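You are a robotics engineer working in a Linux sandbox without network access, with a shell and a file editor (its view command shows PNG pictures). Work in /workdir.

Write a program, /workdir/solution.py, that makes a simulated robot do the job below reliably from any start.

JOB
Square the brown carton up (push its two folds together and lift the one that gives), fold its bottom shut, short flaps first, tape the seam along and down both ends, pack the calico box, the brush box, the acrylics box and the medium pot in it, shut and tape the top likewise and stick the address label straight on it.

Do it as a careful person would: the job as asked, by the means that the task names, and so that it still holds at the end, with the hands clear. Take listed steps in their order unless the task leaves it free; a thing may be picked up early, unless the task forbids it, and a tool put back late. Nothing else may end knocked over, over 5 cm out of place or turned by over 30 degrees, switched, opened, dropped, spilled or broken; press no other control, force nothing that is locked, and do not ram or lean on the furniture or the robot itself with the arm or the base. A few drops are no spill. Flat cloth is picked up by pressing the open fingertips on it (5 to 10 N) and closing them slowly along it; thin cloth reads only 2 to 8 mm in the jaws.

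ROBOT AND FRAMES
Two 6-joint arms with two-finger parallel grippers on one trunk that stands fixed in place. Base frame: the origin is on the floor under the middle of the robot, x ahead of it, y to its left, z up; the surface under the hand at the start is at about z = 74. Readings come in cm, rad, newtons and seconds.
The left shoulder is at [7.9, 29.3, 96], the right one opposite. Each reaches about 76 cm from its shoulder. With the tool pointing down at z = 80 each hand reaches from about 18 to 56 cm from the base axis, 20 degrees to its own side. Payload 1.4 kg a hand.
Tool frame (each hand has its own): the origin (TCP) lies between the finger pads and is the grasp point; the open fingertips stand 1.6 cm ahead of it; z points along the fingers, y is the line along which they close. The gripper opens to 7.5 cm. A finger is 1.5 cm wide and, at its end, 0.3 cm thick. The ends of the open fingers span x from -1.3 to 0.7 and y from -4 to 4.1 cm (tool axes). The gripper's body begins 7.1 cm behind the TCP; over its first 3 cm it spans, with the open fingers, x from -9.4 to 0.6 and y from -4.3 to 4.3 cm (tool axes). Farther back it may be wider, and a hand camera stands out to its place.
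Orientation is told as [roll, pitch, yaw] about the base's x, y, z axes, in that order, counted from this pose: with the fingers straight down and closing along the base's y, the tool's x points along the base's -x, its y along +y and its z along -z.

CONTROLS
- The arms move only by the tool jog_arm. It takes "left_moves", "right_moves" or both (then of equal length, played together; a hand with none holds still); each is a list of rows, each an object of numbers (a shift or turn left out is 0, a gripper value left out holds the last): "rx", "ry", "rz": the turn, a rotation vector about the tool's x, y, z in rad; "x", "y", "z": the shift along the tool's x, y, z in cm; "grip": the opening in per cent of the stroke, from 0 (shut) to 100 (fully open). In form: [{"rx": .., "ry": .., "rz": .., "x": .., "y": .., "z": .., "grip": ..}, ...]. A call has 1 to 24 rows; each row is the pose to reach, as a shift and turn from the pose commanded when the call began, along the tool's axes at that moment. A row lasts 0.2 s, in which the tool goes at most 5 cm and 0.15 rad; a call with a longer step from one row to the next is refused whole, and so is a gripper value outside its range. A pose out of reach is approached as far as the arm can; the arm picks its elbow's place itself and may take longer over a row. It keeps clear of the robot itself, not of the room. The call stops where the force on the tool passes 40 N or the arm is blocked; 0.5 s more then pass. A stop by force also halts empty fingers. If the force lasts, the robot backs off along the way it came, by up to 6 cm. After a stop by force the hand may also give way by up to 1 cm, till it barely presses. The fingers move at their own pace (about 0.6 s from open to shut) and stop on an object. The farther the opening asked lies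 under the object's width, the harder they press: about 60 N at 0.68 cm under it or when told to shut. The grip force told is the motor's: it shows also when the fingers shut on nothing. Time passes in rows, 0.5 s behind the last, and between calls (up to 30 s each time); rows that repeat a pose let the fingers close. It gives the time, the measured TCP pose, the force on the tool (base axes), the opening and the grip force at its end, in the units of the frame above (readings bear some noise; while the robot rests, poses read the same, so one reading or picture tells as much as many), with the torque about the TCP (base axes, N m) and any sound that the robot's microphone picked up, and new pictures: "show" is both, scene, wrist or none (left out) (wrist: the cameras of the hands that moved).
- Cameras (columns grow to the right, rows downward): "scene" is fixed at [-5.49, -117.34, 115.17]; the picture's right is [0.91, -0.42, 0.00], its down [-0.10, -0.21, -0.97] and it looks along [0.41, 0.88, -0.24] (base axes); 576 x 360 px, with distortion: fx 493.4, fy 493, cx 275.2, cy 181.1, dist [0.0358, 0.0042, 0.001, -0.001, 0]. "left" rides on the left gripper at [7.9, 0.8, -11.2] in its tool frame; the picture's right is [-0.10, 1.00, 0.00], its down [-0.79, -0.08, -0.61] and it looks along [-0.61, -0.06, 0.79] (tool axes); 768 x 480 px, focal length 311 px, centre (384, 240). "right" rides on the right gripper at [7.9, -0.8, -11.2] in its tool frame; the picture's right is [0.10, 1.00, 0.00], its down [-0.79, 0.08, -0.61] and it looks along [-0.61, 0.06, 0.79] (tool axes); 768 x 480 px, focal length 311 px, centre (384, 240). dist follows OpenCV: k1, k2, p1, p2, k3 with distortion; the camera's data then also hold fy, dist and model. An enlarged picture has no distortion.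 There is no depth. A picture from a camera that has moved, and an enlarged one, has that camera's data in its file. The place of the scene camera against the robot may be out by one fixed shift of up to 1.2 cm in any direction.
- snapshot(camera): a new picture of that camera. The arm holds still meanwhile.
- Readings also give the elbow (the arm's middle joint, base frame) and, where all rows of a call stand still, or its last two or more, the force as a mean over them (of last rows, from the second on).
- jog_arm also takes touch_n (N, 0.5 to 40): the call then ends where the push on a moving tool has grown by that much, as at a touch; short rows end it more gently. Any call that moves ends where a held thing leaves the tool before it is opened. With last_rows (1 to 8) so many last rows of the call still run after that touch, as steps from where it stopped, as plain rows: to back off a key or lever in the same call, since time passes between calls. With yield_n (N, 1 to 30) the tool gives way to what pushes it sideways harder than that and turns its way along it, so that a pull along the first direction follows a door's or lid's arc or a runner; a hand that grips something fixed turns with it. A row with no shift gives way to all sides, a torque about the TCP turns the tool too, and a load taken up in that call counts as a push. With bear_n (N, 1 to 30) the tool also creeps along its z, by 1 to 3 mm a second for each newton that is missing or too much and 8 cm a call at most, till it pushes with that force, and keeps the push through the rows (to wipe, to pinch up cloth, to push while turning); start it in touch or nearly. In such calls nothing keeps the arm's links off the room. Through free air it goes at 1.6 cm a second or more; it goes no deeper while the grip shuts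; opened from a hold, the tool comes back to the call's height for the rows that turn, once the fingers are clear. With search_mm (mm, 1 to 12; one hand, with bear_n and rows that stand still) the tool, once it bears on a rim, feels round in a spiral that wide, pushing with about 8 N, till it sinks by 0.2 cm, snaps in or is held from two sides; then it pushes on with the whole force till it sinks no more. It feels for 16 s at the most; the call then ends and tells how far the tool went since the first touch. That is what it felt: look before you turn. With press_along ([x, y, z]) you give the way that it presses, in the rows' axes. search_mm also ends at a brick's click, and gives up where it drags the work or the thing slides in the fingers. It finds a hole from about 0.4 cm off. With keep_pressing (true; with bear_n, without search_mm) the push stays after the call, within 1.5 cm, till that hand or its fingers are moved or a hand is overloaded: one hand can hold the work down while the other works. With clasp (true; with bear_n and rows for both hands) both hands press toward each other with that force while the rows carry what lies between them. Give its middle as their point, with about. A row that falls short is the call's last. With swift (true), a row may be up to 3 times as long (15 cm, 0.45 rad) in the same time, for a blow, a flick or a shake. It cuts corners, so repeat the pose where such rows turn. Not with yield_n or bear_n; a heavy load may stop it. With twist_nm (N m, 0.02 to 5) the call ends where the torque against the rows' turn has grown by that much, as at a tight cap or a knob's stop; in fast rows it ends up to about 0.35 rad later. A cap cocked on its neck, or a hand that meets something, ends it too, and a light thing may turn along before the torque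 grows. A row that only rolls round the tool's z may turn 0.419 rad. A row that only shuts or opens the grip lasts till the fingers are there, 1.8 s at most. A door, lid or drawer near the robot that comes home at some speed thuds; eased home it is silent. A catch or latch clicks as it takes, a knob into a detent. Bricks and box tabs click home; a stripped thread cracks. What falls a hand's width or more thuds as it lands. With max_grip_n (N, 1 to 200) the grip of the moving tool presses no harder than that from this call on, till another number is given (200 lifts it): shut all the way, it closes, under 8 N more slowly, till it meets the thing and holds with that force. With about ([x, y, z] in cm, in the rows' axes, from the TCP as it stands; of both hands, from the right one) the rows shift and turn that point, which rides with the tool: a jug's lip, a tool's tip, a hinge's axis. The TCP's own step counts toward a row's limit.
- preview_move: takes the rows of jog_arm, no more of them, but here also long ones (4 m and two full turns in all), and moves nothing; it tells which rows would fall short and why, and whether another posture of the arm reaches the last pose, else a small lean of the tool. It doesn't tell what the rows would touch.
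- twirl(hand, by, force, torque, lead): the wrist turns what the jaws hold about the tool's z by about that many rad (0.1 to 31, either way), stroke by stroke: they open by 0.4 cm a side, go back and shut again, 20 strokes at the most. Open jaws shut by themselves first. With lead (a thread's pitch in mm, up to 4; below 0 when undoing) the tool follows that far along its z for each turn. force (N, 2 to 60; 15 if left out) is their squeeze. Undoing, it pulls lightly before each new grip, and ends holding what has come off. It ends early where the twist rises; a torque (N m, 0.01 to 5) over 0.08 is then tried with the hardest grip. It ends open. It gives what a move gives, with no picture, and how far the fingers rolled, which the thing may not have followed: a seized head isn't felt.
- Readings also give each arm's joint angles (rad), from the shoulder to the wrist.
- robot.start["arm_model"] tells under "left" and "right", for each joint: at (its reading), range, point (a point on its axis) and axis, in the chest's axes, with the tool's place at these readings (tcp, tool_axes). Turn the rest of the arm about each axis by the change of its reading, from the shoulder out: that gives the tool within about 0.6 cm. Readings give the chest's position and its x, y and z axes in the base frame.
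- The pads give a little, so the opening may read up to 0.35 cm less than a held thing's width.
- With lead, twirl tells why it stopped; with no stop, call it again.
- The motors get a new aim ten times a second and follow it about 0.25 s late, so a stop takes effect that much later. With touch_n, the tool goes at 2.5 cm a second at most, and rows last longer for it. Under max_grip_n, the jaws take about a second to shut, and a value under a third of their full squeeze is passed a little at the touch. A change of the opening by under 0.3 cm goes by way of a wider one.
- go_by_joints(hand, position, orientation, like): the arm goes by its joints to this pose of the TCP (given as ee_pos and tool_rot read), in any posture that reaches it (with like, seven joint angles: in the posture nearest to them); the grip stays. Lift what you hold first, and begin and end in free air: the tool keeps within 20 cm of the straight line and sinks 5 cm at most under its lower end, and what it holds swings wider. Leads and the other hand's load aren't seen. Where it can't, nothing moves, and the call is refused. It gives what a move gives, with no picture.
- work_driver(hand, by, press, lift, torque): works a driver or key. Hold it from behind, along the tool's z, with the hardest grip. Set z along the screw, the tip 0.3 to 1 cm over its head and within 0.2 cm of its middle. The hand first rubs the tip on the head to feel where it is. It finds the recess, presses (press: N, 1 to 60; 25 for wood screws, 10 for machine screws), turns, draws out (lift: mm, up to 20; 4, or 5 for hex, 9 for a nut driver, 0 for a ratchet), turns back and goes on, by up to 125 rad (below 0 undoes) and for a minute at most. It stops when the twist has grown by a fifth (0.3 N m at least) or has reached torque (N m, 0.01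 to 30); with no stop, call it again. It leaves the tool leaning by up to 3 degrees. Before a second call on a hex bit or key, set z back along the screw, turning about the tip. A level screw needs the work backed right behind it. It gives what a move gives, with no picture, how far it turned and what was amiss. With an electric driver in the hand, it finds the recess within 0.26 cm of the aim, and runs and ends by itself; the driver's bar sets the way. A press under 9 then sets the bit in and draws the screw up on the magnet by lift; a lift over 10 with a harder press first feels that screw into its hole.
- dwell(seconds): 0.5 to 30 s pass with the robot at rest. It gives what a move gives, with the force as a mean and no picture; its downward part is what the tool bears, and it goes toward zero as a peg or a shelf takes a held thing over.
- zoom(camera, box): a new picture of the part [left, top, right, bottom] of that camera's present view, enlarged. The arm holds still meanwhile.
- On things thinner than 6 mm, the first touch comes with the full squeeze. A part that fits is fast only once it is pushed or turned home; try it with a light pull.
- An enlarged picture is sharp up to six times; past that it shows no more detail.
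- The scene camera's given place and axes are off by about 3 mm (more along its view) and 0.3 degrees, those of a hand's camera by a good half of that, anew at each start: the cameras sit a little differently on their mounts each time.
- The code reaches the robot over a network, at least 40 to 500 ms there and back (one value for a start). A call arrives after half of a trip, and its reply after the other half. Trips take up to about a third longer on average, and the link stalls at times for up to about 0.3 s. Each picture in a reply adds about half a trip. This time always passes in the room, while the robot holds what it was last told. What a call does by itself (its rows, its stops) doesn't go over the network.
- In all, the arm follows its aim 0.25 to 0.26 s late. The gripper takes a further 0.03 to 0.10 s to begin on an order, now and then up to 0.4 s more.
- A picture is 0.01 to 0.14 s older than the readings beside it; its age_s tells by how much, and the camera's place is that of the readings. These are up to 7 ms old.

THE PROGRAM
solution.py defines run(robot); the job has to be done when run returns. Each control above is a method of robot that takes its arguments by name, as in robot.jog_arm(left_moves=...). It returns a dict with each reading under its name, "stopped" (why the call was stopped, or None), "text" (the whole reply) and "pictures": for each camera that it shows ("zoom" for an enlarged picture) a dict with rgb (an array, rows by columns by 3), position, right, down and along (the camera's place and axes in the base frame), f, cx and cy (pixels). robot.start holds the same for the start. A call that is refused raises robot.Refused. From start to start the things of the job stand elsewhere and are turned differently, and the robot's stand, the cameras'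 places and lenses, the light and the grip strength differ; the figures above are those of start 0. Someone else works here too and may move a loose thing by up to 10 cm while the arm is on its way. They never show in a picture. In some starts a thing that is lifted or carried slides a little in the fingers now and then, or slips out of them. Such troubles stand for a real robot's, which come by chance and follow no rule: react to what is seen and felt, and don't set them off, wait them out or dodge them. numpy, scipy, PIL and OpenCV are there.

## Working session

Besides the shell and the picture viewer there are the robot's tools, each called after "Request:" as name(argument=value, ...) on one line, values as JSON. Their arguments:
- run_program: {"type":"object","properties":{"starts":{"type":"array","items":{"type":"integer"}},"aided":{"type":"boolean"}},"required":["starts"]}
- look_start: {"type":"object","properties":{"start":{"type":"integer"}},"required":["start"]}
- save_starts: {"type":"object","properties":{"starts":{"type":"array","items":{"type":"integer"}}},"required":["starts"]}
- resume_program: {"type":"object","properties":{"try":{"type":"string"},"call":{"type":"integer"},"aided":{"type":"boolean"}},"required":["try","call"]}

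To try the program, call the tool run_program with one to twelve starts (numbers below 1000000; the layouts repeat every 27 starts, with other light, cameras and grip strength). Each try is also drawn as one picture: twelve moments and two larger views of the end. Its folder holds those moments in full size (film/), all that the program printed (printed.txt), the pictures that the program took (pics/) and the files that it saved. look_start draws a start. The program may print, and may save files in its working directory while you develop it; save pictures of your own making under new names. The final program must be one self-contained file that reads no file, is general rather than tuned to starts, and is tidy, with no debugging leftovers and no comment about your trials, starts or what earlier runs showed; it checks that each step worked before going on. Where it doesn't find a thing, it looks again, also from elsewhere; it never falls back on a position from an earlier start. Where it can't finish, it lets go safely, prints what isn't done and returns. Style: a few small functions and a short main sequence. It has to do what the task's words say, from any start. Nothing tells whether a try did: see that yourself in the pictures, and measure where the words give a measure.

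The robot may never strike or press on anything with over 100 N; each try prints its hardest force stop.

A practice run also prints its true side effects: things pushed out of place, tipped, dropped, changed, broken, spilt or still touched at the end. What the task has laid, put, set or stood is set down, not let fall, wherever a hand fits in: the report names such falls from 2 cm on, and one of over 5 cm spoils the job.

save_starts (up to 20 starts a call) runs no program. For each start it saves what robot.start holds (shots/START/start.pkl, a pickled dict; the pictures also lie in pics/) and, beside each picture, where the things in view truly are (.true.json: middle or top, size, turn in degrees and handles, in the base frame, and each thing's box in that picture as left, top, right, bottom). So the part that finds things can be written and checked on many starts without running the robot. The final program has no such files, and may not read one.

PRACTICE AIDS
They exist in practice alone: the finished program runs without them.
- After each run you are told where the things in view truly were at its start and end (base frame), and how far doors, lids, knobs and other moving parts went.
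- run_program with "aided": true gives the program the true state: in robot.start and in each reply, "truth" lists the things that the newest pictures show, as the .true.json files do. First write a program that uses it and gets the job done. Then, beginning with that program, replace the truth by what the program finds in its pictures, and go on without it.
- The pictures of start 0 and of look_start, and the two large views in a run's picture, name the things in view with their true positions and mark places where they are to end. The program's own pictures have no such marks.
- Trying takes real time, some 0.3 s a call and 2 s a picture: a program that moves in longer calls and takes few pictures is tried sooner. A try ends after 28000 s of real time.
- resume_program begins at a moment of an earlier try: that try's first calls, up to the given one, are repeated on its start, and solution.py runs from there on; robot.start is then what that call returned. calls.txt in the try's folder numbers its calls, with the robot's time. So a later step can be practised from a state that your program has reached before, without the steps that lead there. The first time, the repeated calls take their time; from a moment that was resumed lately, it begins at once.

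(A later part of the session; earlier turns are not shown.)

```bash
cd /workdir && cat src/f_bench.py src/g_square.py
```

```text
# ---------------------------------------------------------------- the bench: looking, finding room and carrying

class Bench:
    """The things on the table, and where there is room between them."""
    CORNER = np.array([0, -90, TABLE])

    def __init__(self, rig):
        views = survey(rig)
        self.rig, self.carton, self.gun, self.label, self.goods = rig, Carton(), Gun(), Label(), goods()
        self.things = [self.carton, self.gun, self.label] + self.goods
        for thing in [thing for thing in self.things if not thing.find(views, 50)]:
            self.locate(thing)
        self.gun_place = self.gun.values.copy()
        votes, seen = chart(views, ['table'], shift(*self.CORNER), (100, 150), 1)
        self.bare = np.uint8(votes > 0.3 * seen + 0.2)
        for thing in self.things:
            paint(self.bare, (apply(thing.pose, thing.foot()) - self.CORNER)[:, :2], 1)
        self.bare = cv2.erode(cv2.dilate(cv2.medianBlur(self.bare, 3), np.ones((13, 13))), np.ones((15, 15)))

    def travel(self, left=None, right=None, jaws=(None, None)):
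        """Take the hands over all things to poses or postures, and set their jaws on the way."""
        top = max(solid[:, 2].max() for thing in self.things for solid in thing.bulk())
        grips = {hand: np.repeat([arm.width, width], 2)
                 for (hand, arm), width in zip(self.rig.arms.items(), jaws) if width is not None}
        self.rig.swing(left, right, over=top + 2.5, grips=grips, hold=3)

    def visit(self, arm, end, width=7.5):
        """Take one hand somewhere, and the other out of its way."""
        ends = {other.hand: PARK[other.hand] for other in self.rig.free_arms()}
        self.travel(**{**ends, arm.hand: end}, jaws=[width if hand == arm.hand else None for hand in HANDS])

    def look_at(self, arm, *vantage):
        self.visit(arm, arm.vantage(*vantage))
        self.view = self.rig.look(arm.hand)
        return self.view

    def locate(self, thing, *forms, looks=1):
        """Look at a thing; where it is not seen, look again from elsewhere."""
        target = thing.pose[:3, 3] + UP * thing.bulk()[0][:, 2].max() * 0.7
        arms, views = sorted(self.rig.free_arms(), key=lambda arm: np.linalg.norm(arm.base - target)), []
        for k, (arm, reach) in enumerate(((arms[0], 12), (arms[-1], 20), (arms[0], 50))):
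            back = k + 2 * (self.rig.right not in arms)
            views.append(self.look_at(arm, target, (36, 42, 46, 48, 46)[back], (60, 50, 40, 45, 30)[back]))
            if len(views) >= looks and thing.find(views, reach, *forms):
                return thing.pose
        raise Unfinished(f'the {thing.name} is not to be found')

    def clearance(self, points, ignored):
        return min(thing.distance(points) for thing in self.others(ignored))

    def others(self, thing):
        return [other for other in self.things if other is not thing]

    def places(self, thing, wish, turns, others, margin=1.5, reach=30):
        """Places on the bare table that keep clear of others, the nearest to the wished one first."""
        steps = np.arange(-reach, reach + 1, 1.5)
        changes, foot = lattice(steps, steps, turns), thing.foot()
        for values in wish + changes[np.argsort(np.linalg.norm(changes * [1, 1, 0.15], axis=1))]:
            points = apply(on_table(*values), foot)
            columns, rows = np.clip((points - self.CORNER)[:, :2].round(), 0, [99, 149]).astype(int).T
            if self.bare[rows, columns].all() and all(other.distance(points) > margin for other in others):
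                yield values

    def holds(self, thing, T, arms, styles):
        """The arms and styles of grasp that can take a thing at a pose, best first, each with its cost."""
        options = []
        for arm, (style, cost) in itertools.product(arms, styles.items()):
            tool = T @ thing.grasp(*style)
            if reaches(arm, tool):
                hand = np.r_[arm.outline(tool, thing.size[1] + 1.6), apply(tool, hull(7.5) - 9 * UP)]
                room = min(self.clearance(hand, thing), self.carton.distance(hand) - 0.8)
                options.append((cost + 8 * max(1 - room, 0) + 0.2 * abs(arm.ik(tool)[0][5]), arm, style))
        return sorted(options, key=lambda option: option[0])

    def plan(self, thing, places):
        """An arm and a grasp that take a thing to one of the first places, or None."""
        options = self.holds(thing, thing.pose, self.rig.free_arms(), thing.styles())
        options = [(arm, thing.grasp(*style)) for cost, arm, style in options if cost < options[0][0] + 4][:60]
        for place in itertools.islice(places, 400):
            for arm, grasp in options:
                T = on_table(*place) @ grasp
                if reaches(arm, T) and self.clearance(arm.outline(T, thing.size[1] + 2), thing) > 1.2:
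                    return arm, grasp, place
        return None


def reaches(arm, T):
    farther = shift(*toward(heading(T[:3, 3] - arm.base), 0) + 4 * UP)
    return arm.ik(T)[1] > 0.05 and arm.ik(farther @ T)[1] > -0.03


def take(bench, thing, arm, grasp):
    """Grip a thing after a last look at it."""
    rig, hand, expected = bench.rig, arm.hand, thing.pose
    grasp = shift(z=max(0.5 - apply(grasp, hull(thing.size[1] + 1.6))[:, 2].min(), 0)) @ grasp
    bench.visit(arm, expected @ grasp @ shift(z=-9))
    require(thing.find([rig.look(hand)], 4) and np.all(np.less(gap(expected, thing.pose), (2, 12))),
            f'the {thing.name} is no longer where it was')
    rig.move(**{hand: thing.pose @ grasp @ shift(z=-4)}, grips={hand: thing.size[1] + 1.6}, hold=2)
    rig.settle(hand, tries=2)
    rig.move(**{hand: thing.pose @ grasp}, speed=5)
    rig.grip(thing.grip_force, **{hand: 0})
    arm.hold(thing, shift(z=arm.pose[2, 3] - TABLE - grasp[2, 3]) @ grasp)
    arm.check_load()


def lift_off(arm, height):
    """The way that eases a hand's push and raises it."""
    return [(shift(z=z) @ arm.fk(arm.goal), FREE) for z in (0, height)]


def let_go(rig, arm, slack):
    width = arm.load.size[1] + slack
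    arm.hold(None)
    rig.move(**{arm.hand: (arm.fk(arm.goal), FREE)}, grips={arm.hand: [0, 0, width, width]}, hold=4)
    rig.move(**{arm.hand: lift_off(arm, 5)}, hold=0)


def put_down(bench, arm, place):
    """Carry the held thing to a place on the table, as low as the other things allow."""
    rig, thing, T = bench.rig, arm.load, on_table(*place) @ arm.grasp
    for lift in (3, 5.5, 10, 20):
        if all(bench.clearance(apply(arm.fk(q), arm.extent()), thing) > 1.6 for q in arm.route(T, lift)[4:-4]):
            break
    rig.swing(**{arm.hand: shift(z=3) @ T}, over=lift)
    rig.move(**{arm.hand: [shift(z=0.8) @ T, shift(z=0.2) @ T, (T, -(0.5 + 0.7 * thing.weight) * UP)]}, speed=8)
    require(place is thing.values or arm.pose[2, 3] < T[2, 3] + 0.9, f'the {thing.name} does not come down')
    let_go(rig, arm, 2)
    thing.values = np.array(place)


def carry(bench, thing, places):
    """Carry a thing to the first of some places that a hand can serve; tells whether there was one."""
    if plan := bench.plan(thing, places):
        arm, grasp, place = plan
        take(bench, thing, arm, grasp)
        put_down(bench, arm, place)
        bench.locate(thing)
    return bool(plan)


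def set_aside(bench, thing, kept):
    """Move a thing out of some spaces, toward the left arm."""
    bench.locate(thing)
    wish = np.r_[thing.values[:2] + 8 * unit(bench.rig.left.base[:2] - thing.values[:2]), thing.values[2]]
    require(carry(bench, thing, bench.places(thing, wish, range(-90, 91, 15), kept + bench.others(thing), 2)),
            f'the {thing.name} cannot be moved out of the way')


def free_hands(bench):
    """Draw the empty hands back, put down what is held where it came from, and park the arms."""
    rig = bench.rig
    for arm in rig.arms.values():
        arm.relax()
    with contextlib.suppress(Unfinished):
        rig.move(**{arm.hand: [arm.pose] * 4 + [shift(z=1) @ arm.pose @ shift(z=-3)] for arm in rig.free_arms()},
                 grips={arm.hand: arm.width + 1.2 for arm in rig.free_arms()}, speed=6)
    for arm in rig.arms.values():
        arm.relax()
    for arm in rig.arms.values():
        with contextlib.suppress(Unfinished):
            if arm.load:
                put_down(bench, arm, arm.load.values)
    with contextlib.suppress(Unfinished):
        bench.travel(**PARK)


# ---------------------------------------------------------------- squaring the carton up

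def space(xs, ys, at=(0, 0, 0)):
    return Thing('space', [], [block(xs, ys, (0, 9))], values=at)


def relay(bench):
    """Where the left hand lays things down for the right one."""
    return space((-22, -15), (-2, 15), bench.stand)


def make_room(bench):
    """Choose where the carton is to be squared and where it is to stand, and move the goods out of the way."""
    fixtures = [bench.label, bench.gun]
    mats = bench.places(space((-27, 19), (-7, 13)), (47.5, -22.5, -78), range(-48, 7, 6), fixtures)
    bench.mat = max(itertools.islice(mats, 200), key=lambda place: min(place[0], 47), default=None)
    bench.stand = next(bench.places(space((-6, 16), (-7, 12)), (45.7, -15, -42), [0], [bench.label]), None)
    require(bench.mat is not None and bench.stand is not None, 'there is no room to work')
    kept = [space((-22.5, 19), (-12.3, 12.3), values) for values in (bench.mat, bench.carton.values[:3])]
    kept.append(space((-13, 17), (-12.3, 12.3), bench.stand))
    for thing in bench.goods:
        if min(room.distance(apply(thing.pose, thing.foot())) for room in kept) < 0.3:
            set_aside(bench, thing, kept + [relay(bench)])


def at_fold(arm, C, point, squeeze=0.0, lift=0.0, tilt=0.0):
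    """Shut fingertips beside a point of the lying carton, and their push."""
    along = [tilt + 0.18 - 0.1 * arm.side, 0.25, -1]
    T = C @ shift(0.3 * arm.side) @ hand_at(point, along, [0, -1, 0])
    return arm.within_reach(T, 0.5), C[:3, :3] @ [-arm.side * squeeze, 0, lift]


def at_folds(rig, *stages):
    """Both hands' ways through stages of (carton's pose, distance from its fold, height, squeeze, lift)."""
    return [[at_fold(arm, C, [arm.side * (18.5 + off), -1, z], *push) for C, off, z, *push in stages]
            for arm in rig.arms.values()]


def span(rig):
    return np.linalg.norm(apply(rig.left.pose, TIP) - apply(rig.right.pose, TIP))


def touch_folds(bench):
    """Take the flat carton between the fingertips; tells whether it is between them."""
    rig, C = bench.rig, bench.carton.pose
    bench.travel(*(way[0][0] for way in at_folds(rig, (C, 1.8, 2.5))), jaws=(0, 0))
    rig.move(*at_folds(rig, (C, 1.8, 0.3), (C, 1.6, 0.3, 0, -4), (C, 0, 0.3, 3, -4), (C, 0, 0.3, 7, -5)), speed=7)
    return span(rig) > 36.3


def slide_flat(bench, place):
    """Slide the flat carton between the fingertips to a place."""
    rig, C, goal = bench.rig, bench.carton.pose, on_table(*place)
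    if touch_folds(bench):
        beyond = 1.6 / np.dot(gap(C, goal), [1, 0.2])   # the soft arms trail
        rig.move(*at_folds(rig, *((blend(C, goal, s), 0, 0.3, 6, -2) for s in np.linspace(0, 1 + beyond, 5))), speed=8)
        bench.carton.values[:3], C = place, goal
    rig.move(*at_folds(rig, (C, 0, 0.5), (C, 1, 1), (C, 1.5, 3)))


def right_fold(angle, y):
    """Where the right fold is, from the middle of the lower wall, when the walls stand at an angle."""
    return np.array([11, y, 0.3]) + 15 * toward(0, -angle)


def push_folds(bench, peak):
    """Push the two folds together, and lift the right one as it gives."""
    rig, B = bench.rig, bench.carton.pose @ shift(-7.5)

    def follow(*steps):
        stop, push = [], []
        for angle, force in steps:
            fold = right_fold(angle, -1)
            stop.append(at_fold(rig.left, B, [-11, -1, 0.3], 0.6 * force, -12, max(angle - 45, 0) / 120))
            squeeze, _, down = force * unit(fold - [-11, -1, 0.3])
            push.append(at_fold(rig.right, B, fold - 0.55 * UP, squeeze, -down))
        return rig.move(stop, push, speed=8)
    if touch_folds(bench):
        follow((2, 9), (2, 18))
        follow((6, peak), (20, peak - 5), (30, 16), (45, 11)); say('45','l','r')
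        if span(rig) < 36.3:
            follow((60, 8), (75, 6), (90, 5), (75, 4), (60, 3), (40, 0))
        else:
            follow((20, 8), (2, 6), (2, 0))
    rig.move([at_fold(rig.left, B, [-11 - z / 2, -1, 0.3 + z]) for z in (0, 4)],
             [at_fold(rig.right, B, [x, -1, 9]) for x in (25, 27)])
    bench.carton.values[:4] = *apply(B, [5.8, 0, 0])[:2], heading(B[:3, 0]), 40


def set_walls(bench, seconds):
    """Pin the carton down by a flap and hold its walls far past square, so that they spring back to square."""
    rig, carton = bench.rig, bench.carton
    angle = carton.values[3]
    B = carton.pose @ shift(-7.5 * np.cos(np.radians(angle)))

    def pin(y, z, press=0):
        return B @ hand_at([-1.5, y, z], [0.55, 0.7, -0.8], [-1, 0, 0]), -press * UP

    def wall(a, off=0.5):
        return at_fold(rig.right, B, right_fold(a, -3) - 2.5 * toward(0, -max(a, 90)) + [off, 0, 0], tilt=-a / 300)
    bench.visit(rig.left, pin(-14, 2)[0], 0)
    rig.move([pin(-10, 1.8), pin(-10, 0.8), pin(-10, 0.9, 9)], speed=8)
    bench.visit(rig.right, wall(angle, 2.5)[0], 0)
    rig.move(right=[wall(a) for a in np.linspace(angle, 139, 11)], speed=10); say('over','l','r')
    rig.robot.dwell(seconds=seconds)
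    rig.move(right=[wall(a) for a in np.linspace(130, 80, 5)] + [wall(80, 2)], speed=12)
    rig.move([pin(-10, 0.8), pin(-10.5, 2.5), pin(-14, 3)], speed=8)
    carton.values[:4] = *B[:2, 3], carton.values[2], 90
    bench.travel(right=PARK['right'])


def square_up(bench):
    carton = bench.carton
    for attempt in range(7):
        C = bench.locate(carton, carton.forms() if attempt else [])
        angle = carton.values[3]
        if angle > 86:
            return
        if angle > 20:
            set_walls(bench, 6)
        elif np.any(np.greater(gap(C, on_table(*bench.mat)), (3, 8))):
            slide_flat(bench, bench.mat)
        else:
            push_folds(bench, 26 + attempt)
    raise Unfinished('the carton does not come square')


def clasp(axis, roll, off=0.0, aside=0.0, force=0.0):
    """Both hands' stages for holding the carton by its ends: two left fingers can roll it on one right finger."""
    left = shift(-11.35 - off) @ turn('x', roll) @ hand_at(FREE, toward(0, 37), -UP, [-1, 0, 1.6])
    right = hand_at([11.35, -aside, 0], [-0.42, 0.75, -0.5], [-0.2, -0.5, -0.75], EDGE + [0, 4.05, 0])
    return (axis @ left, force * axis[:3, 0]), (axis @ right, -force * axis[:3, 0])


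def in_step(*pairs):
    return map(list, zip(*pairs))


def lift_carton(bench, pivot, by):
    """Clasp the carton at a pivot, turn its upper side away from the robot by so much, and set it on its stand."""
    rig, carton, form = bench.rig, bench.carton, bench.carton.values[3:]
    start = carton.axle(pivot)
    bench.travel(*(T for T, _ in clasp(start, 35, 2.2, 6)), jaws=(6.5, 1))
    rig.move(*clasp(start, 35, 2))
    rig.settle(*HANDS, tries=1)
    rig.move(*in_step(clasp(start, 35), clasp(start, 35, force=7)), speed=4, grips=dict(right=[1, 7.5, 7.5])); say('clasp','l','r')
    require(max(rig.left.lag, rig.right.lag) < 2.2, 'the carton is not clasped')
    carton.values = np.r_[bench.stand, carton.turned() if by else form]
    end, roll = carton.axle(apply(turn('x', -by), pivot)), 35 - by
    high = [shift(z=TABLE + 17 - axis[2, 3] if by else 0.5) @ axis for axis in (start, end)]
    rig.move(*in_step(*(clasp(blend(*high, s), 35 - by * s, force=7) for s in np.linspace(0, 1, 10)),
                      clasp(end, roll, force=7)), speed=8); say('down','l','r')
    rig.move(*in_step(clasp(end, roll), clasp(end, roll, 2), clasp(end, roll, 2.2, 9)), speed=6,
             grips=dict(right=[7.5, 7.5, 1, 1, 1]))
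    bench.locate(carton, [form])


def pinch_flap(bench, T):
    rig = bench.rig
    bench.visit(rig.left, T @ shift(z=-7), 4.5)
    rig.move(T, speed=10)
    rig.grip(25, left=0); say(f'pinch {rig.left.width}','l')
    require(rig.left.width > 0.1, 'the long flap is not between the fingers')


def drag_carton(bench):
    """Draw the carton by a long flap to where it is to stand."""
    rig, carton = bench.rig, bench.carton
    grasp = inv(carton.pose) @ astride(carton, LEFT, carton.flaps[LEFT], -4, 5.3, 35)
    pinch_flap(bench, carton.pose @ grasp)
    carton.values[:3] = bench.stand
    rig.move(carton.pose @ grasp, speed=7)
    rig.settle('left'); say('dragged','l')
    rig.grip(left=4.5)
    rig.move(carton.pose @ grasp @ shift(z=-7))
    bench.locate(carton)


def stand_carton(bench, stance):
    """Bring the carton into a stance on the place where it is to stand."""
    carton = bench.carton
    for _ in range(6):
        if carton.stance == FLAT and bench.label.distance(apply(clasp(carton.axle(FREE), 35, 3)[0][0], hull(6.5))) < 2:
            lift_carton(bench, (0, 0, 3.5), 0)
        elif carton.stance < stance:
            lift_carton(bench, (0, -1.3, -(carton.stance == BOTTOM_UP)), 90)
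        elif carton.flaps[LEFT] < 70 and np.any(np.greater(gap(carton.pose, on_table(*bench.stand)), (2.5, 7))):
            drag_carton(bench)
        else:
            return
    raise Unfinished('the carton does not stand as it should')
```

```bash
cd /workdir && cat src/d_see.py src/e_things.py
```

```text
# ---------------------------------------------------------------- finding shapes in pictures

TINTS = {'table': (-0.19, 0.18, 0.8), 'card': (0.15, -0.27, 0.7), 'tape': (0.36, -0.55, 0.6),
         'cream': (-0.04, -0.07, 1.15), 'red': (0.75, -0.1, 0.55), 'blue': (-0.52, 0.48, 0.4),
         'green': (-0.55, -0.3, 0.4), 'white': (-0.1, 0.12, 1.35), 'black': (-0.07, 0.09, 0.15),
         'grey': (0.01, -0.01, 0.15)}   # log red and blue over green, and log brightness, against the gripper


def tint(rgb):
    return np.log(rgb + 4.0) @ np.array([[1, 0, 1 / 3], [-1, -1, 1 / 3], [0, 1, 1 / 3]])


def likeness(view, rgb, names):
    """How likely it is that pixels of a view have one of the named colours."""
    weights = np.array([1, 1, 0.25]) / 0.07
    known = np.array(list(TINTS.values())) * weights
    odds = (tint(rgb) - tint(view.grey)) * weights @ known.T - (known ** 2).sum(1) / 2
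    odds = np.exp(odds - odds.max(-1, keepdims=True))
    return odds @ np.isin(list(TINTS), names) / odds.sum(-1)


def chart(views, names, frame, size, scale):
    """For each cell of a plane: in how many views it has a named colour, and in how many it is seen."""
    votes, seen = np.zeros((2, int(size[1] * scale), int(size[0] * scale)), np.float32)
    for view in views:
        flat, valid = view.flatten(frame, size, scale)
        votes[valid > 0] += likeness(view, flat[valid > 0], names)
        seen += valid > 0
    return votes, seen


def prism(outline, low, high):
    return np.array([[x, y, z] for z in (low, high) for x, y in outline], float)


def block(xs, ys, zs):
    return prism([(xs[0], ys[0]), (xs[1], ys[0]), (xs[1], ys[1]), (xs[0], ys[1])], *zs)


def drum(x, y, radius, zs):
    return prism([(x, y) + radius * toward(a, 0)[:2] for a in range(0, 360, 20)], *zs)


def spot(views, names, slices, middle, reach, bearings):
    """The x, y and bearing at which slices (level, parts that the last view casts on it) best match a colour."""
    scale, last = 2, views[-1]
    shadows = [[[last.cast(apply(on_table(*middle[:2], bearing), part), TABLE + z) - middle[:2] for part in parts]
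                for z, parts in slices] for bearing in bearings]
    half = int(max(np.abs(part).max() for shadow in shadows for parts in shadow for part in parts)) + 3
    corner, size = np.subtract(middle[:2], reach + half), [2 * (reach + half)] * 2
    charts = [chart(views, names, shift(*corner, TABLE + z), size, scale) for z, _ in slices]
    charts = [(votes - 0.4 * seen) / (seen + 0.5) for votes, seen in charts]
    found = []
    for bearing, shadow in zip(bearings, shadows):
        score = 0
        for evidence, parts in zip(charts, shadow):
            inside = np.zeros([2 * half * scale + 1] * 2, np.float32)
            for part in parts:
                paint(inside, (part + half) * scale, 1)
            rim = cv2.dilate(inside, cv2.getStructuringElement(cv2.MORPH_ELLIPSE, (7, 7))) - inside
            score = score + cv2.matchTemplate(evidence, inside / inside.sum() - rim / rim.sum(), cv2.TM_CCORR)
        _, best, _, cell = cv2.minMaxLoc(score)
        found.append((best, *corner + half + np.array(cell) / scale, bearing))
    return max(found)[1:]


def first_hit(solids, eye, rays):
    """How far along each ray it meets the first of some prisms."""
    nearest = np.full(len(rays), np.inf)
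    for solid in solids:
        low, high = np.split(solid, 2)
        up = high[:1] - low[:1]
        normals = unit(np.r_[np.cross(np.roll(low, -1, 0) - low, up), up, -up])
        slopes = rays @ normals.T + 1e-12
        meets = (((np.r_[low, high[:1], low[:1]] - eye) * normals).sum(1) - 0.02) / slopes
        enter, leave = np.where(slopes < 0, meets, 0).max(1), np.where(slopes > 0, meets, np.inf).min(1)
        nearest = np.where(enter < leave, np.minimum(nearest, enter), nearest)
    return nearest


def edge_marks(solids, spacing):
    """Marks along the edges of prisms, as weights of their corners, and the like for the edges' directions."""
    corners, marks, along, first = np.concatenate(solids), [], [], 0
    pick = np.eye(len(corners))
    for n in (len(solid) // 2 for solid in solids):
        for i in range(n):
            for a, b in first + np.array([(i, (i + 1) % n), (n + i, n + (i + 1) % n), (i, n + i)][:2 + (n == 4)]):
                count = round(np.linalg.norm(corners[a] - corners[b]) / spacing)
                marks += [pick[a] + (pick[b] - pick[a]) * (k + 0.5) / count for k in range(count)]
                along += [pick[b] - pick[a]] * count
        first += 2 * n
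    return np.array(marks), np.array(along)


def edges_near(view, names, solids, points, along, span):
    """Which edge marks a view sees, their normals, which lie on the outline, and edge strength across them."""
    eye, pixels = view.T[:3, 3], view.project(points)
    normals = unit(view.project(points + 0.01 * along) - pixels + 1e-9)[:, ::-1] * [1, -1]
    ahead, behind = (np.isfinite(first_hit(solids, eye, view.rays(pixels + s * normals))) for s in (1.5, -1.5))
    normals[ahead] *= -1
    grid = (pixels[:, None] + normals[:, None] * np.arange(-span - 3, span + 4)[:, None]).astype(np.float32)
    rgb = cv2.remap(view.rgb, grid, None, cv2.INTER_LINEAR).astype(float)
    free = cv2.remap(view.free, grid, None, cv2.INTER_NEAREST) > 0
    seen = (first_hit(solids, eye, points - eye) > 1) & free[:, span] & free[:, span + 6]
    like, outline = likeness(view, rgb, names), ahead != behind
    step = np.linalg.norm(rgb[:, 4:-2] - rgb[:, 2:-4], axis=2) * free[:, 6:] * free[:, :-6]
    peak = cv2.dilate(step, np.ones((1, 5)))
    sides = like[:, :-6] * np.where(outline[:, None], 1 - 0.8 * like[:, 6:], 0.5 * like[:, 6:])
    return seen, normals, outline, sides * (step / (peak + 1e-6)) ** 4 * np.tanh((peak / 20) ** 2)


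def fit(views, names, shape, guess, spread, blur=1.0):
    """The parameters at which a shape's edges lie on those in the views, and the share of its outline that does."""
    values = np.array(guess, float)
    marks, along = edge_marks(shape(values), 0.5 if len(shape(values)) < 3 else 1.0)
    for width in np.geomspace(blur, 0.2, 9):
        solids = shape(values)
        corners = np.concatenate(solids)
        points = marks @ corners
        nudged = np.array([marks @ np.concatenate(shape(values + 0.01 * e)) for e in np.diag(spread)])
        normal, pull, support = np.eye(len(values)), (guess - values) / spread, []
        for view in views:
            scale = view.K[0, 0] / np.maximum(apply(inv(view.T), points)[:, 2:], 8)
            span = int(min(2.2 * width * np.median(scale), 40)) + 3
            seen, normals, outline, strength = edges_near(view, names, solids, points, along @ corners, span)
            offsets = np.arange(-span, span + 1) / scale
            odds = strength * np.exp(-offsets ** 2 / (2 * (width ** 2 + scale ** -2))) * seen[:, None]
            trust = odds.sum(1) / (odds.sum(1) + 0.4)
            miss = (odds * offsets).sum(1) / (odds.sum(1) + 1e-9)
            J = ((view.project(nudged) - view.project(points)) * normals).sum(2).T / scale / 0.01
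            normal += J.T * trust @ J / (1.5 * width) ** 2
            pull += J.T * trust @ miss / (1.5 * width) ** 2
            support += list(trust[seen & outline] > 0.4)
        values += 1.3 * np.linalg.solve(normal, pull) * spread
    return values, sum(support) / (len(support) + 8)


# ---------------------------------------------------------------- the things of the job

class Thing:
    """A rigid thing on the table: the prisms that show its colours, and its x, y and bearing."""
    weight, grip_force, lost = 1.0, 30, False

    def __init__(self, name, colours, solids, symmetry=180, values=(45, -15, 0)):
        self.name, self.colours, self.solids, self.symmetry = name, colours, solids, symmetry
        self.size = np.r_[np.ptp(solids[0], axis=0)[:2], solids[0][:, 2].max()]
        self.values = np.array(values, float)

    @property
    def pose(self):
        return on_table(*self.values[:3])

    def shape(self, values):
        return [apply(on_table(*values), solid) for solid in self.solids]

    def bulk(self):
        return self.solids

    def foot(self):
        return np.concatenate([lattice(*np.linspace(s.min(0), s.max(0), 7).T[:2], [0]) for s in self.bulk()])

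    def distance(self, points):
        local = apply(inv(self.pose), points)
        return min(np.maximum(s.min(0) - 9 * UP - local, local - s.max(0)).max(-1).min() for s in self.bulk())

    def grasp(self, bearing=0, along=0, lean=0, side=0):
        """The tool's pose in the thing's frame."""
        tips = turn('z', bearing) @ shift(along, 0, max(self.size[2] - 2.7, 0.6))
        return tips @ turn('x', side) @ turn('y', lean) @ DOWN @ shift(*-TIP)

    def styles(self):
        """The ways to grasp it, each with how awkward it is."""
        slack = min(self.size[0] / 2 - 2.2, 5)
        options = itertools.product(range(0, 360, max(self.symmetry, 20)), {slack * k / 2 for k in range(-2, 3)},
                                    range(-30, 31, 10), (0, -12, 12))
        return {style: np.abs(style) @ [0, 0.4, 0.07, 0.2] for style in options}

    def find(self, views, reach):
        """Search so far round its last place; tells whether it is there."""
        levels = {z for solid in self.solids for z in solid[:, 2]}
        slices = [(z, [solid[solid[:, 2] == z] for solid in self.solids if z in solid[:, 2]]) for z in levels]
        bearings = self.values[2] + wrap(np.arange(0, self.symmetry, 6), self.symmetry)
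        guesses = self.values, np.array(spot(views, self.colours, slices, self.values, reach, bearings))
        return self.accept([fit(views[-4:], self.colours, self.shape, guess, np.array([1, 1, 6]), 0.6)
                            for guess in guesses])

    def accept(self, fits):
        values, support = max(fits, key=lambda found: found[1])
        if support > 0.6:
            self.values = values
        return support > 0.6


class Gun(Thing):
    ROLLER = np.array([14.15, -5.05, 2.75])
    weight, grip_force = 4.0, 200

    def __init__(self):
        super().__init__('tape gun', ['red'], [block((-15.35, -3.4), (-2.8, -0.6), (1.1, 4.7)),
                                              drum(3.7, 1.0, 3.6, (5.2, 5.4))], 360, (55, -45, 0))

    def bulk(self):
        return [self.solids[0], drum(3.7, 1.0, 5.3, (0, 5.8)), block((6, 15.4), (-6.3, -1), (0, 5.4))]

    def grasp(self, bearing=0, along=0, lean=0, side=0):
        return shift(along - 5.5, -1.7, 2.8) @ turn('y', -lean) @ turn('z', bearing) @ DOWN

    def styles(self):
        return {(0, along, lean): abs(lean - 30) / 15 - along for along in (-0.5, -2, -4) for lean in range(20, 51, 5)}

    @staticmethod
    def swivelled(place, by):
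        """Its place after a turn about its heavy end."""
        return np.r_[apply(on_table(*place) @ shift(4) @ turn('z', by), [-4, 0, 0])[:2], place[2] + by]


class Label(Thing):
    def __init__(self):
        super().__init__('address label', ['white'], [block((-4.5, 4.5), (-3, 3), (7.42, 7.52))])

    def bulk(self):
        return self.solids + [block((-2.1, 9.7), (-6, 6), (0, 7.5))]


FAR, LEFT, NEAR, RIGHT = range(4)
FLAT, BOTTOM_UP, ON_ITS_SIDE, UPRIGHT = range(4)


class Carton(Thing):
    """The carton: x, y and bearing of its middle, then its form: the angles of its walls and four flaps, its stance.

    Its x runs along its length, away from the left arm. The four flaps are those that face up or face the robot."""

    def __init__(self):
        self.name, self.colours = 'carton', ['card', 'tape']
        self.values = np.r_[45.0, -20.0, -90.0, 2.0, np.zeros(4), FLAT]

    @property
    def flaps(self):
        return self.values[4:8]

    @property
    def stance(self):
        return round(self.values[8])

    @property
    def mouth(self):
        """The frame between the long flaps' upper hinges."""
        return self.body(self.values) @ shift(z=4.8)

    def body(self, values):
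        """The frame in the middle of the walls, with its z toward the four flaps."""
        stance = round(values[8])
        height = {BOTTOM_UP: 12.4, UPRIGHT: 5.15}.get(stance, 0.35 + 7.5 * np.sin(np.radians(values[3])))
        return on_table(*values[:3]) @ shift(z=height) @ turn('x', 0 if stance % 2 else 90)

    def axle(self, offset):
        """A level frame along its length, so far off the middle of its walls."""
        return pose(self.body(self.values)[:3, 3], self.pose[:3, :3]) @ shift(*offset)

    def turned(self):
        """Its form after a quarter turn."""
        walls = 180 - self.values[3] if self.stance == BOTTOM_UP else self.values[3]
        return walls, 0, 0, 0, 0, self.stance + 1

    def forms(self):
        """The forms that it may have after a mishap."""
        if self.stance == FLAT:
            return [(walls, 0, 0, 0, 0, FLAT) for walls in (2, 25, 50, 75, 105)]
        flaps = (0, 0, 0, 0), (62, 0, 0, 0), (62, 0, 50, 0), (85, 0, 85, 30), (87, 45, 87, 45), (90, 90, 90, 90)
        return [(self.values[3], *angles, self.stance) for angles in flaps if self.stance % 2]

    def shape(self, values):
        across, solids, others = 7.5 * toward(values[3], 0), [], 90 * (round(values[8]) > BOTTOM_UP)
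        for side, middle in enumerate(([11, 0, 0], across, [-11, 0, 0], -across)):
            half, rim, bearing = (11, 4.8, 90 * side) if side % 2 else (7.5, 4.45, values[3] + 90 * side - 90)
            wall = self.body(values) @ shift(*middle) @ turn('z', bearing)
            solids.append(apply(wall, block((0, 0.35), (-half, half), (-rim, rim))))
            for end, angle in ((0, values[4 + side]), (180, others)):
                hinge = wall @ turn('x', end) @ shift(z=rim) @ turn('y', -angle)
                solids.append(apply(hinge, block((0, 0.35), (0.3 - half, half - 0.3), (0, 7.5))))
        return solids

    def bulk(self):
        length, width = np.abs(7.5 * toward(self.values[3], 0)[:2]) + (11.35, 0.35)
        if self.stance % 2 == 0:
            return [block((-length, length), (-12.3, 12.3), (0, 2 * width))]
        top = self.mouth[2, 3] - TABLE + max(7.5 * np.cos(np.radians(self.flaps)).max(), 0.35)
        return [block((-length, length), (-width, width), (0, top))]

    def find(self, views, reach, forms=()):
        """Search round its last place, in its last form and in others."""
        doubt = (3, 8) if self.stance % 2 else (8, 0.1)
        spread = np.r_[1.5, 1.5, 6, np.repeat(doubt, (1, 4)), 0.1]
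        bearings, fits = self.values[2] + np.arange(-3, 3.1, 0.4) * min(reach, 15), []
        for form in (self.values[3:], *forms):
            parts = np.array(self.shape(np.r_[0, 0, 0, form])) - TABLE * UP
            place = spot(views if form[0] < 12 else views[-1:], self.colours, [(parts[..., 2].mean(), parts)],
                         self.values, reach, bearings)
            for blur in (1.8, 0.9):
                fits.append(fit(views[-4:], self.colours, self.shape, np.r_[place, form], spread, blur))
                place = fits[-1][0][:3]
        return self.accept(fits)


def goods():
    return [Thing('calico box', ['cream', 'white'], [block((-8.5, 8.5), (-2, 2), (3.5, 3.6))]),
            Thing('brush box', ['red'], [block((-8.25, 8.25), (-1.5, 1.5), (0, 2))]),
            Thing('acrylics box', ['blue'], [block((-5, 5), (-2.6, 2.6), (0, 3.4))]),
            Thing('medium pot', ['green'], [drum(0, 0, 2.2, (0, 3.8))], 6)]
```

```bash
cd /workdir && cat src/z_dev.py exp/common.py; cat lg ms show; ls tools
```

```text
# ================================================================ DEV HARNESS
import pickle, os, traceback, time
np.set_printoptions(precision=1, suppress=True, linewidth=220)
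_out = None
def print(*a):
    global _out
    if _out is None: _out = open('out.txt', 'a')
    _out.write(' '.join(str(x) for x in a) + '\n'); _out.flush()
class Rec:
    def __init__(s, robot, n=0):
        s.__dict__.update(r=robot, n=n, start=robot.start, Refused=robot.Refused, truth={}, t=robot.start.get('time', 0), log=[], fresh=set())
        s.note(robot.start)
    def note(s, r):
        s.fresh = set()
        for t in r.get('truth', []):
            k = t['name'].replace('brown carton ', ''); s.truth[k] = t; s.fresh.add(k)
        s.t = r.get('time', s.t)
    def __getattr__(s, k):
        if k.startswith('__'): raise AttributeError(k)
        def call(**kw):
            s.n += 1
            r = getattr(s.r, k)(**kw); s.note(r)
            s.log.append((s.n, k, {a: b for a, b in r.items() if a not in ('pictures', 'text')}))
            extra = [l for l in r.get('text', '').split('\n') if not l.startswith(('time', 'left_', 'right_', 'chest', 'left joints', 'right joints', 'stops so')) and 'it has an f' not in l and l]
            extra = [re.sub('; the commanded.*|, approached as far as the arm can| .the readings are.*|the arm w(as|ould) ', '', l) for l in extra if not l.startswith('stopped in') or 'left the tool' not in l]
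            if extra and k != 'snapshot': print(f'   [{s.n}] !!', ' / '.join(extra)[:200])
            return r
        return call
G = {}
def _v(a, k=1): return ','.join(f'{x:.{k}f}' for x in a).replace('-0.0', '0').replace('0.', '.') if np.abs(a).max() < 10 else ','.join(f'{x:.{k}f}' for x in a)
def state():
    R = G['rec']; T = R.truth; b = G['S'].get('bench'); o = ''
    f = lambda k: f"{T[k]['now']:.0f}" if k in R.fresh else '?'
    if not T or not b: return o
    tv = true_values(b.carton)
    if tv is not None: o += f"C{_v(apply(inv(b.carton.pose), [*tv[:2], 0])[:2])} y{wrap(tv[2] - b.carton.values[2]):.0f} "
    if 'brown carton' in R.fresh: o += f"t{T['brown carton']['tilt']} "
    o += 'W' + f('left wall' if 'left wall' in R.fresh else 'right wall')
    e = {1: 'bottom', 3: 'top'}.get(b.carton.stance)
    if e: o += ' F ' + ' '.join(f(f'{k} {e} flap') for k in (('right', 'back', 'left', 'front') if e != 'top' else ('right', 'front', 'left', 'back')))
    return o
def say(tag, *hands):
    R = G['rec']; rig = G['rig']; o = f'[{R.n}] {tag}'
    for h in hands:
        a = rig.arms[{'l': 'left', 'r': 'right'}.get(h, h)]; g = a.fk(a.goal)
        b = G['S'].get('bench'); C = b.carton.pose[:3, :3] if b else np.eye(3)
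        o += f" {h[0]} d{_v((apply(a.pose, a.tip) - apply(g, a.tip)) @ C)} F{_v(a.felt() @ C, 0)}"
    st = state(); a, _, b = st.partition('W'); print(o, '|', a.replace(' t90 ', '').replace(' t0 ', ''), 'W' + b if b != G.get('lastW') else ''); G['lastW'] = b
def shot(tag, at=None, r=22, cams=()):
    R = G['rec']
    if at is not None:
        v = G['scene']; u = v.project(at); s = r * v.K[0, 0] / np.linalg.norm(np.array(at) - v.T[:3, 3]); s = min(s, 287)
        x, y = np.clip(u[0], s, 576 - s), np.clip(u[1], s / 1.6, 360 - s / 1.6)
        p = R.zoom(camera='scene', box=[float(b) for b in (x - s, y - s / 1.6, x + s, y + s / 1.6)])['pictures']['zoom']
        keep(tag + '_s', View(p))
    for c in cams: keep(tag + '_' + c[0], G['rig'].look({'l': 'left', 'r': 'right', 's': 'scene'}.get(c, c)))
def keep(tag, view):
    R = G['rec']; os.makedirs('v', exist_ok=True)
    cv2.imwrite(f'v/{R.n:03d}_{tag}.jpg', view.rgb[:, :, ::-1], [1, 95])
    d = dict(view.__dict__); d['arm'] = None; d['hand'] = view.arm.hand if view.arm else None; d['truth'] = {k: R.truth[k] for k in R.fresh}
    d['poses'] = {h: a.pose for h, a in G['rig'].arms.items()}; d['joints'] = {h: a.joints for h, a in G['rig'].arms.items()}; d['widths'] = {h: a.width for h, a in G['rig'].arms.items()}
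    d['rgb'] = cv2.imencode('.png', view.rgb)[1]; d['free'] = cv2.imencode('.png', view.free)[1]
    d = {k: v for k, v in d.items() if not k.startswith('_')}
    pickle.dump(d, open(f'v/{R.n:03d}_{tag}.pkl', 'wb'))
class _P(pickle.Pickler):
    def persistent_id(s, o):
        if o is G['rig']: return 'rig'
        if isinstance(o, type) and globals().get(o.__name__) is o and o.__module__ == Thing.__module__: return o.__name__
class _U(pickle.Unpickler):
    def persistent_load(s, k): return G.get('rig') if k == 'rig' else globals()[k]
def checkpoint(name):
    import io
    R = G['rec']; rig = G['rig']; b = io.BytesIO(); _P(b).dump(G['S'])
    if any(a.load for a in rig.arms.values()) or os.path.exists(f'ck_{name}.pkl'): return
    pickle.dump(dict(n=R.n, arms={h: a.__dict__ for h, a in rig.arms.items()}, S=b.getvalue(), truth=R.truth, start=G['start'], name=name), open(f'ck_{name}.pkl', 'wb'))
    print(f'== checkpoint {name} at call {R.n}, {R.t:.0f} s, real {time.time()-G["t0"]:.0f}')
def true_values(th):
    R = G['rec']; T = R.truth; k = {'stuck label': 'address label', 'tape gun': 'red tape gun', 'carton': 'brown carton'}.get(th.name, th.name)
    if th.name != 'carton':
        if k not in R.fresh: return None
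        return np.r_[T[k]['centre'][:2], th.values[2] + wrap(T[k]['yaw'] + 90 * ('label' in k) - th.values[2], th.symmetry)]
    if 'right wall' not in R.fresh or 'left wall' not in R.fresh:
        if 'brown carton' in R.fresh and th.stance % 2:
            yaw = th.values[2] + wrap(T['brown carton']['yaw'] - th.values[2], 180)
            return np.r_[np.array(T['brown carton']['centre'][:2]) + 7.68 * (2 - th.stance) * toward(yaw + 90, 0)[:2], yaw, 90]
    for a, b in (('left wall', 'right wall'),):
        if a in R.fresh and b in R.fresh:
            p, q = np.array(T[a]['centre']), np.array(T[b]['centre'])
            return np.r_[(p + q)[:2] / 2, heading(q - p), T[a]['now']]
def _hook(cls):
    f = cls.find
    def find(th, views, reach, *a):
        k = dict(flaps=getattr(th, 'stance', 0) % 2)
        if G.get('dry') and len(views) < 8: return True
        t = time.process_time(); ok = f(th, views, reach, *a); tv = true_values(th)
        if len(views) < 8: views[-1].info = th.name, th.values.copy(), getattr(th, 'stance', ''), ok; keep('f' + th.name[:3], views[-1])
        if len(views) < 8 or not ok: print(f"[{G['rec'].n}] find {th.name[:6]} {'' if ok else 'FAILED'} s{G['support']:.2f} {_v(th.values[:4])} {_v(th.values[4:8], 0) if k.get('flaps') else ''}", '' if tv is None else f'err {_v(th.values[:len(tv)] - tv)}', state().split('W')[-1] if k.get('flaps') else '')
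        return ok
    cls.find = find
_hook(Thing); _hook(Carton)
def _accept(th, fits, f=Thing.accept): G['support'] = max(s for v, s in fits); return f(th, fits)
Thing.accept = _accept
def _survey(rig, f=survey):
    V = f(rig)
    for i, v in enumerate(V): keep(f'sv{i:02d}', v)
    return V
survey = _survey
def _check(arm, f=Arm.check_load):
    if not G.get('dry'): f(arm)
Arm.check_load = _check
class Abort(Exception): pass
def note_mishap():
    import sys
    e = sys.exc_info()[1]; print(f"   at [{G['rec'].n}]", '>'.join(f.name for f in traceback.extract_tb(e.__traceback__)[1:] if f.name not in ('<lambda>', 'require', 'run_joints', 'play')))
    shot('mishap', [45, -15, 80], 40); G['mis'] = G.get('mis', 0) + 1
    if G['mis'] > G.get('patience', 2) or G.get('dry'): raise Abort()
def run(robot):
    import io, glob
    G['t0'] = time.time(); cv2.setNumThreads(1); ck = None
    if RESUME:
        cks = [pickle.load(open(f, 'rb')) for f in glob.glob(RESUME)]
        ck = min(cks, key=lambda c: sum(np.abs(c['arms'][h]['motors'] - np.delete(robot.start[h + '_joint angles'], 2)).sum() for h in HANDS) + abs(c['start']['pictures']['scene']['f'] - robot.start.get('pictures', {}).get('scene', c['start']['pictures']['scene'])['f']))
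    G['rec'] = R = Rec(robot, ck['n'] if ck else 0)
    G['start'] = R.start = ck['start'] if ck else robot.start
    G['rig'] = rig = Rig(R); G['scene'] = View(R.start['pictures']['scene']); G['S'] = {}
    if ck:
        for h, d in ck['arms'].items(): rig.arms[h].__dict__.update(d)
        R.truth = {**ck['truth'], **R.truth}; G['S'] = _U(io.BytesIO(ck['S'])).load(); G['from'] = ck['name']
    try:
        experiment(rig, G['S'])
    except Exception as e:
        print('EXC', repr(e), ' > '.join(f'{f.name}:{f.lineno}' for f in traceback.extract_tb(e.__traceback__)[1:]))
    print(f'end {R.n} calls {R.t:.0f} s real {time.time()-G["t0"]:.0f} cpu {time.process_time():.0f}')
    pickle.dump(R.log, open('log.pkl', 'wb'))
def TR(k): return G['rec'].truth[k]
def flat_frame():
    # origin: on the table under the front wall's middle; x away from the robot, y to the left
    t=TR('front bottom flap'); c=np.array(TR('brown carton')['centre']); p=np.array(TR('back wall')['pivot'])
    y=unit((c-p)*[1,1,0]); return pose([c[0],c[1],74],np.c_[np.cross(y,[0,0,1]),y,[0,0,1]])
def tipF(arm,F,own=TIP): return apply(inv(F)@arm.pose,own).round(2).tolist()
def cam_at(arm,eye,target):
    best=None
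    for a in range(0,360,20):
        z=unit(np.subtract(target,eye)); x=unit(np.cross(z,[np.cos(np.radians(a)),np.sin(np.radians(a)),0]))
        T=pose(eye,np.c_[x,np.cross(z,x),z])@turn('x',-24)@inv(arm.camera); q,room=arm.ik(T)
        low=apply(T,[[0,4,1.6],[0,-4,1.6],[-9.4,5,-7],[-9.4,-5,-7]])
        if low[:,2].min()<82: room-=5
        if best is None or room>best[0]: best=room,T
    print('room',best[0]); return best[1]
def zoomw(tag,arm,at,s=112):
    v=View(G['start']['pictures'][arm.hand],arm); u=v.project(at); u=np.clip(u,[s,s/1.6],[768-s,480-s/1.6])
    p=G['rec'].zoom(camera=arm.hand,box=[float(b) for b in (u[0]-s,u[1]-s/1.6,u[0]+s,u[1]+s/1.6)])['pictures']['zoom']; keep(tag,View(p,arm))
def spit(c,psi): return shift(*c)@turn('z',psi)@turn('y',90)   # z along the axis, x down
def truthK(end='bottom'):
    T=G['rec'].truth; R=G['rec']
    p={k:np.array(T[f'{k} {end} flap']['pivot']) for k in('left','right','front','back')}; stale=[k for k in p if f'{k} {end} flap' not in R.fresh]
    if stale: print('stale',stale)
    c=(p['left']+p['right'])/2; h=wrap(heading(p['right']-p['left'])+45,180)-45; print('C',c,round(h)); return shift(*c[:2],74)@turn('z',h)
dirn=lambda h,p:(turn('z',h)@turn('y',p))[:3,0]
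def onflap(a,r,o): s,c=np.sin(np.radians(a)),np.cos(np.radians(a)); return -r*s+o*c, r*c+o*s
ROLLER=np.array([14.15,-5.05,2.75])
def gunC(x,z,th,y=0): return shift(x,y,z)@turn('y',-th)@pose([0,0,0],np.array([[0,0,-1],[1,0,0],[0,-1,0]]).T)@shift(*-ROLLER)
def gun_truth(): t=TR('red tape gun'); return shift(*t['centre'][:2],74)@turn('z',t['yaw'])
def others():
    R=G['rec']
    for k in R.fresh:
        if 'tape' in k: print('   ',k,{a:b for a,b in R.truth[k].items() if a not in('name','box')})
def roller(C,held):
    R=G['rig'].right; T=inv(C)@R.pose@held; p=apply(T,ROLLER); x=T[:3,0]; z=T[:3,2]
    return f'roller {p} th {np.degrees(np.arctan2(x[0],-x[2])):.0f} axis yaw {np.degrees(np.arcsin(z[0])):.0f} tilt {np.degrees(np.arcsin(z[2])):.0f} felt {R.felt()@C[:3,:3]}'
def inhand(th,h='right'):
    R=G['rec']
    if th.name not in R.fresh: return '?'
    t=R.truth[th.name]; return _v(apply(inv(G['rig'].arms[h].pose),t['centre']))+f" tilt {t['tilt']}"
def rest_of_close(bench):
    take_gun(bench); run_tape(bench); put_down(bench, bench.rig.right, bench.gun.values); require(taped(bench), 'tape')
def steps(rig,S,upto='end'):
    names=['cal','room','square','bottom','over','pack','top','label','back','end']; F=[None,*JOB.values(),put_gun_back,lambda b:b.travel(**PARK)]
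    at=G.get('from')
    if at is None: S['bench']=Bench(rig); checkpoint('cal'); at='cal'
    b=S['bench']
    if at in('fold1','fold3'):
        i=names.index({'fold1':'bottom','fold3':'top'}[at]); todo=[rest_of_close]; F[i]=lambda b,f=F[i]:(todo.pop() if todo else f)(b)
    at={'stand1':'square','fold1':'square','stand3':'pack','fold3':'pack'}.get(at,at)
    for i in range(names.index(at)+1,names.index(upto)+1):
        if not persevere(b,F[i]): return print('GAVE UP',names[i])
        checkpoint(names[i])
#!/bin/bash
# ./lg [from-checkpoint] : short log of the last run
./show 3 500 '*mishap*' | grep -v heard | sed -n "/^##/{p;n};/${1:+checkpoint }${1:-.}/,/^end/p" | grep -v '^\[[0-9]*\] -\?[0-9.]*,' | grep -v 'find \(tape\|calico\|brush\|acryl\|medium\|addres\).*  s0.[7-9]' | sed 's/== checkpoint/==/;s/find carton/fc/;s/, real.*//' | cut -c1-140
#!/bin/bash
# ./ms run : mishaps of each start of a run
cd /workdir; for d in runs/${1}_start*; do echo "## $d"; grep -E "Mishap|  at \[|EXC|GAVE|^label|^tape|FAILED|^end|!!" $d/out.txt | grep -v heard | cut -c1-${2:-170}; done
#!/bin/bash
# usage: ./show [cols] [width] [glob]  : montage of the last run's views + its log
cd /workdir; n=$(ls -d runs/* | tail -1 | cut -d_ -f1); date +%T
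for d in ${n}_*; do echo "## $d"; cat $d/out.txt; done
python3 -c "import cv2,numpy;cv2.imwrite('tmp/a.png',numpy.zeros((20,20),'uint8'))"; f=$(ls ${n}_*/v/${3:-*}.jpg 2>/dev/null); [ -n "$f" ] && python3 tools/mont.py tmp/a.png ${1:-3} ${2:-512} $f
at.py
benches.py
body.py
camerr.py
ck.py
clash.py
col.py
col2.py
dry.py
env.py
evalcal.py
fitm.py
gt.py
lay.py
log.py
map.py
mont.py
pick_views.py
sfm.py
sub.py
svclear.py
t_brace.py
t_car.py
t_car2.py
t_comp.py
t_crop.py
t_find.py
t_hyp.py
t_lay.py
t_one.py
t_plan.py
t_reach.py
t_tape.py
tab.py
tab2.py
top.py
tr.py
```

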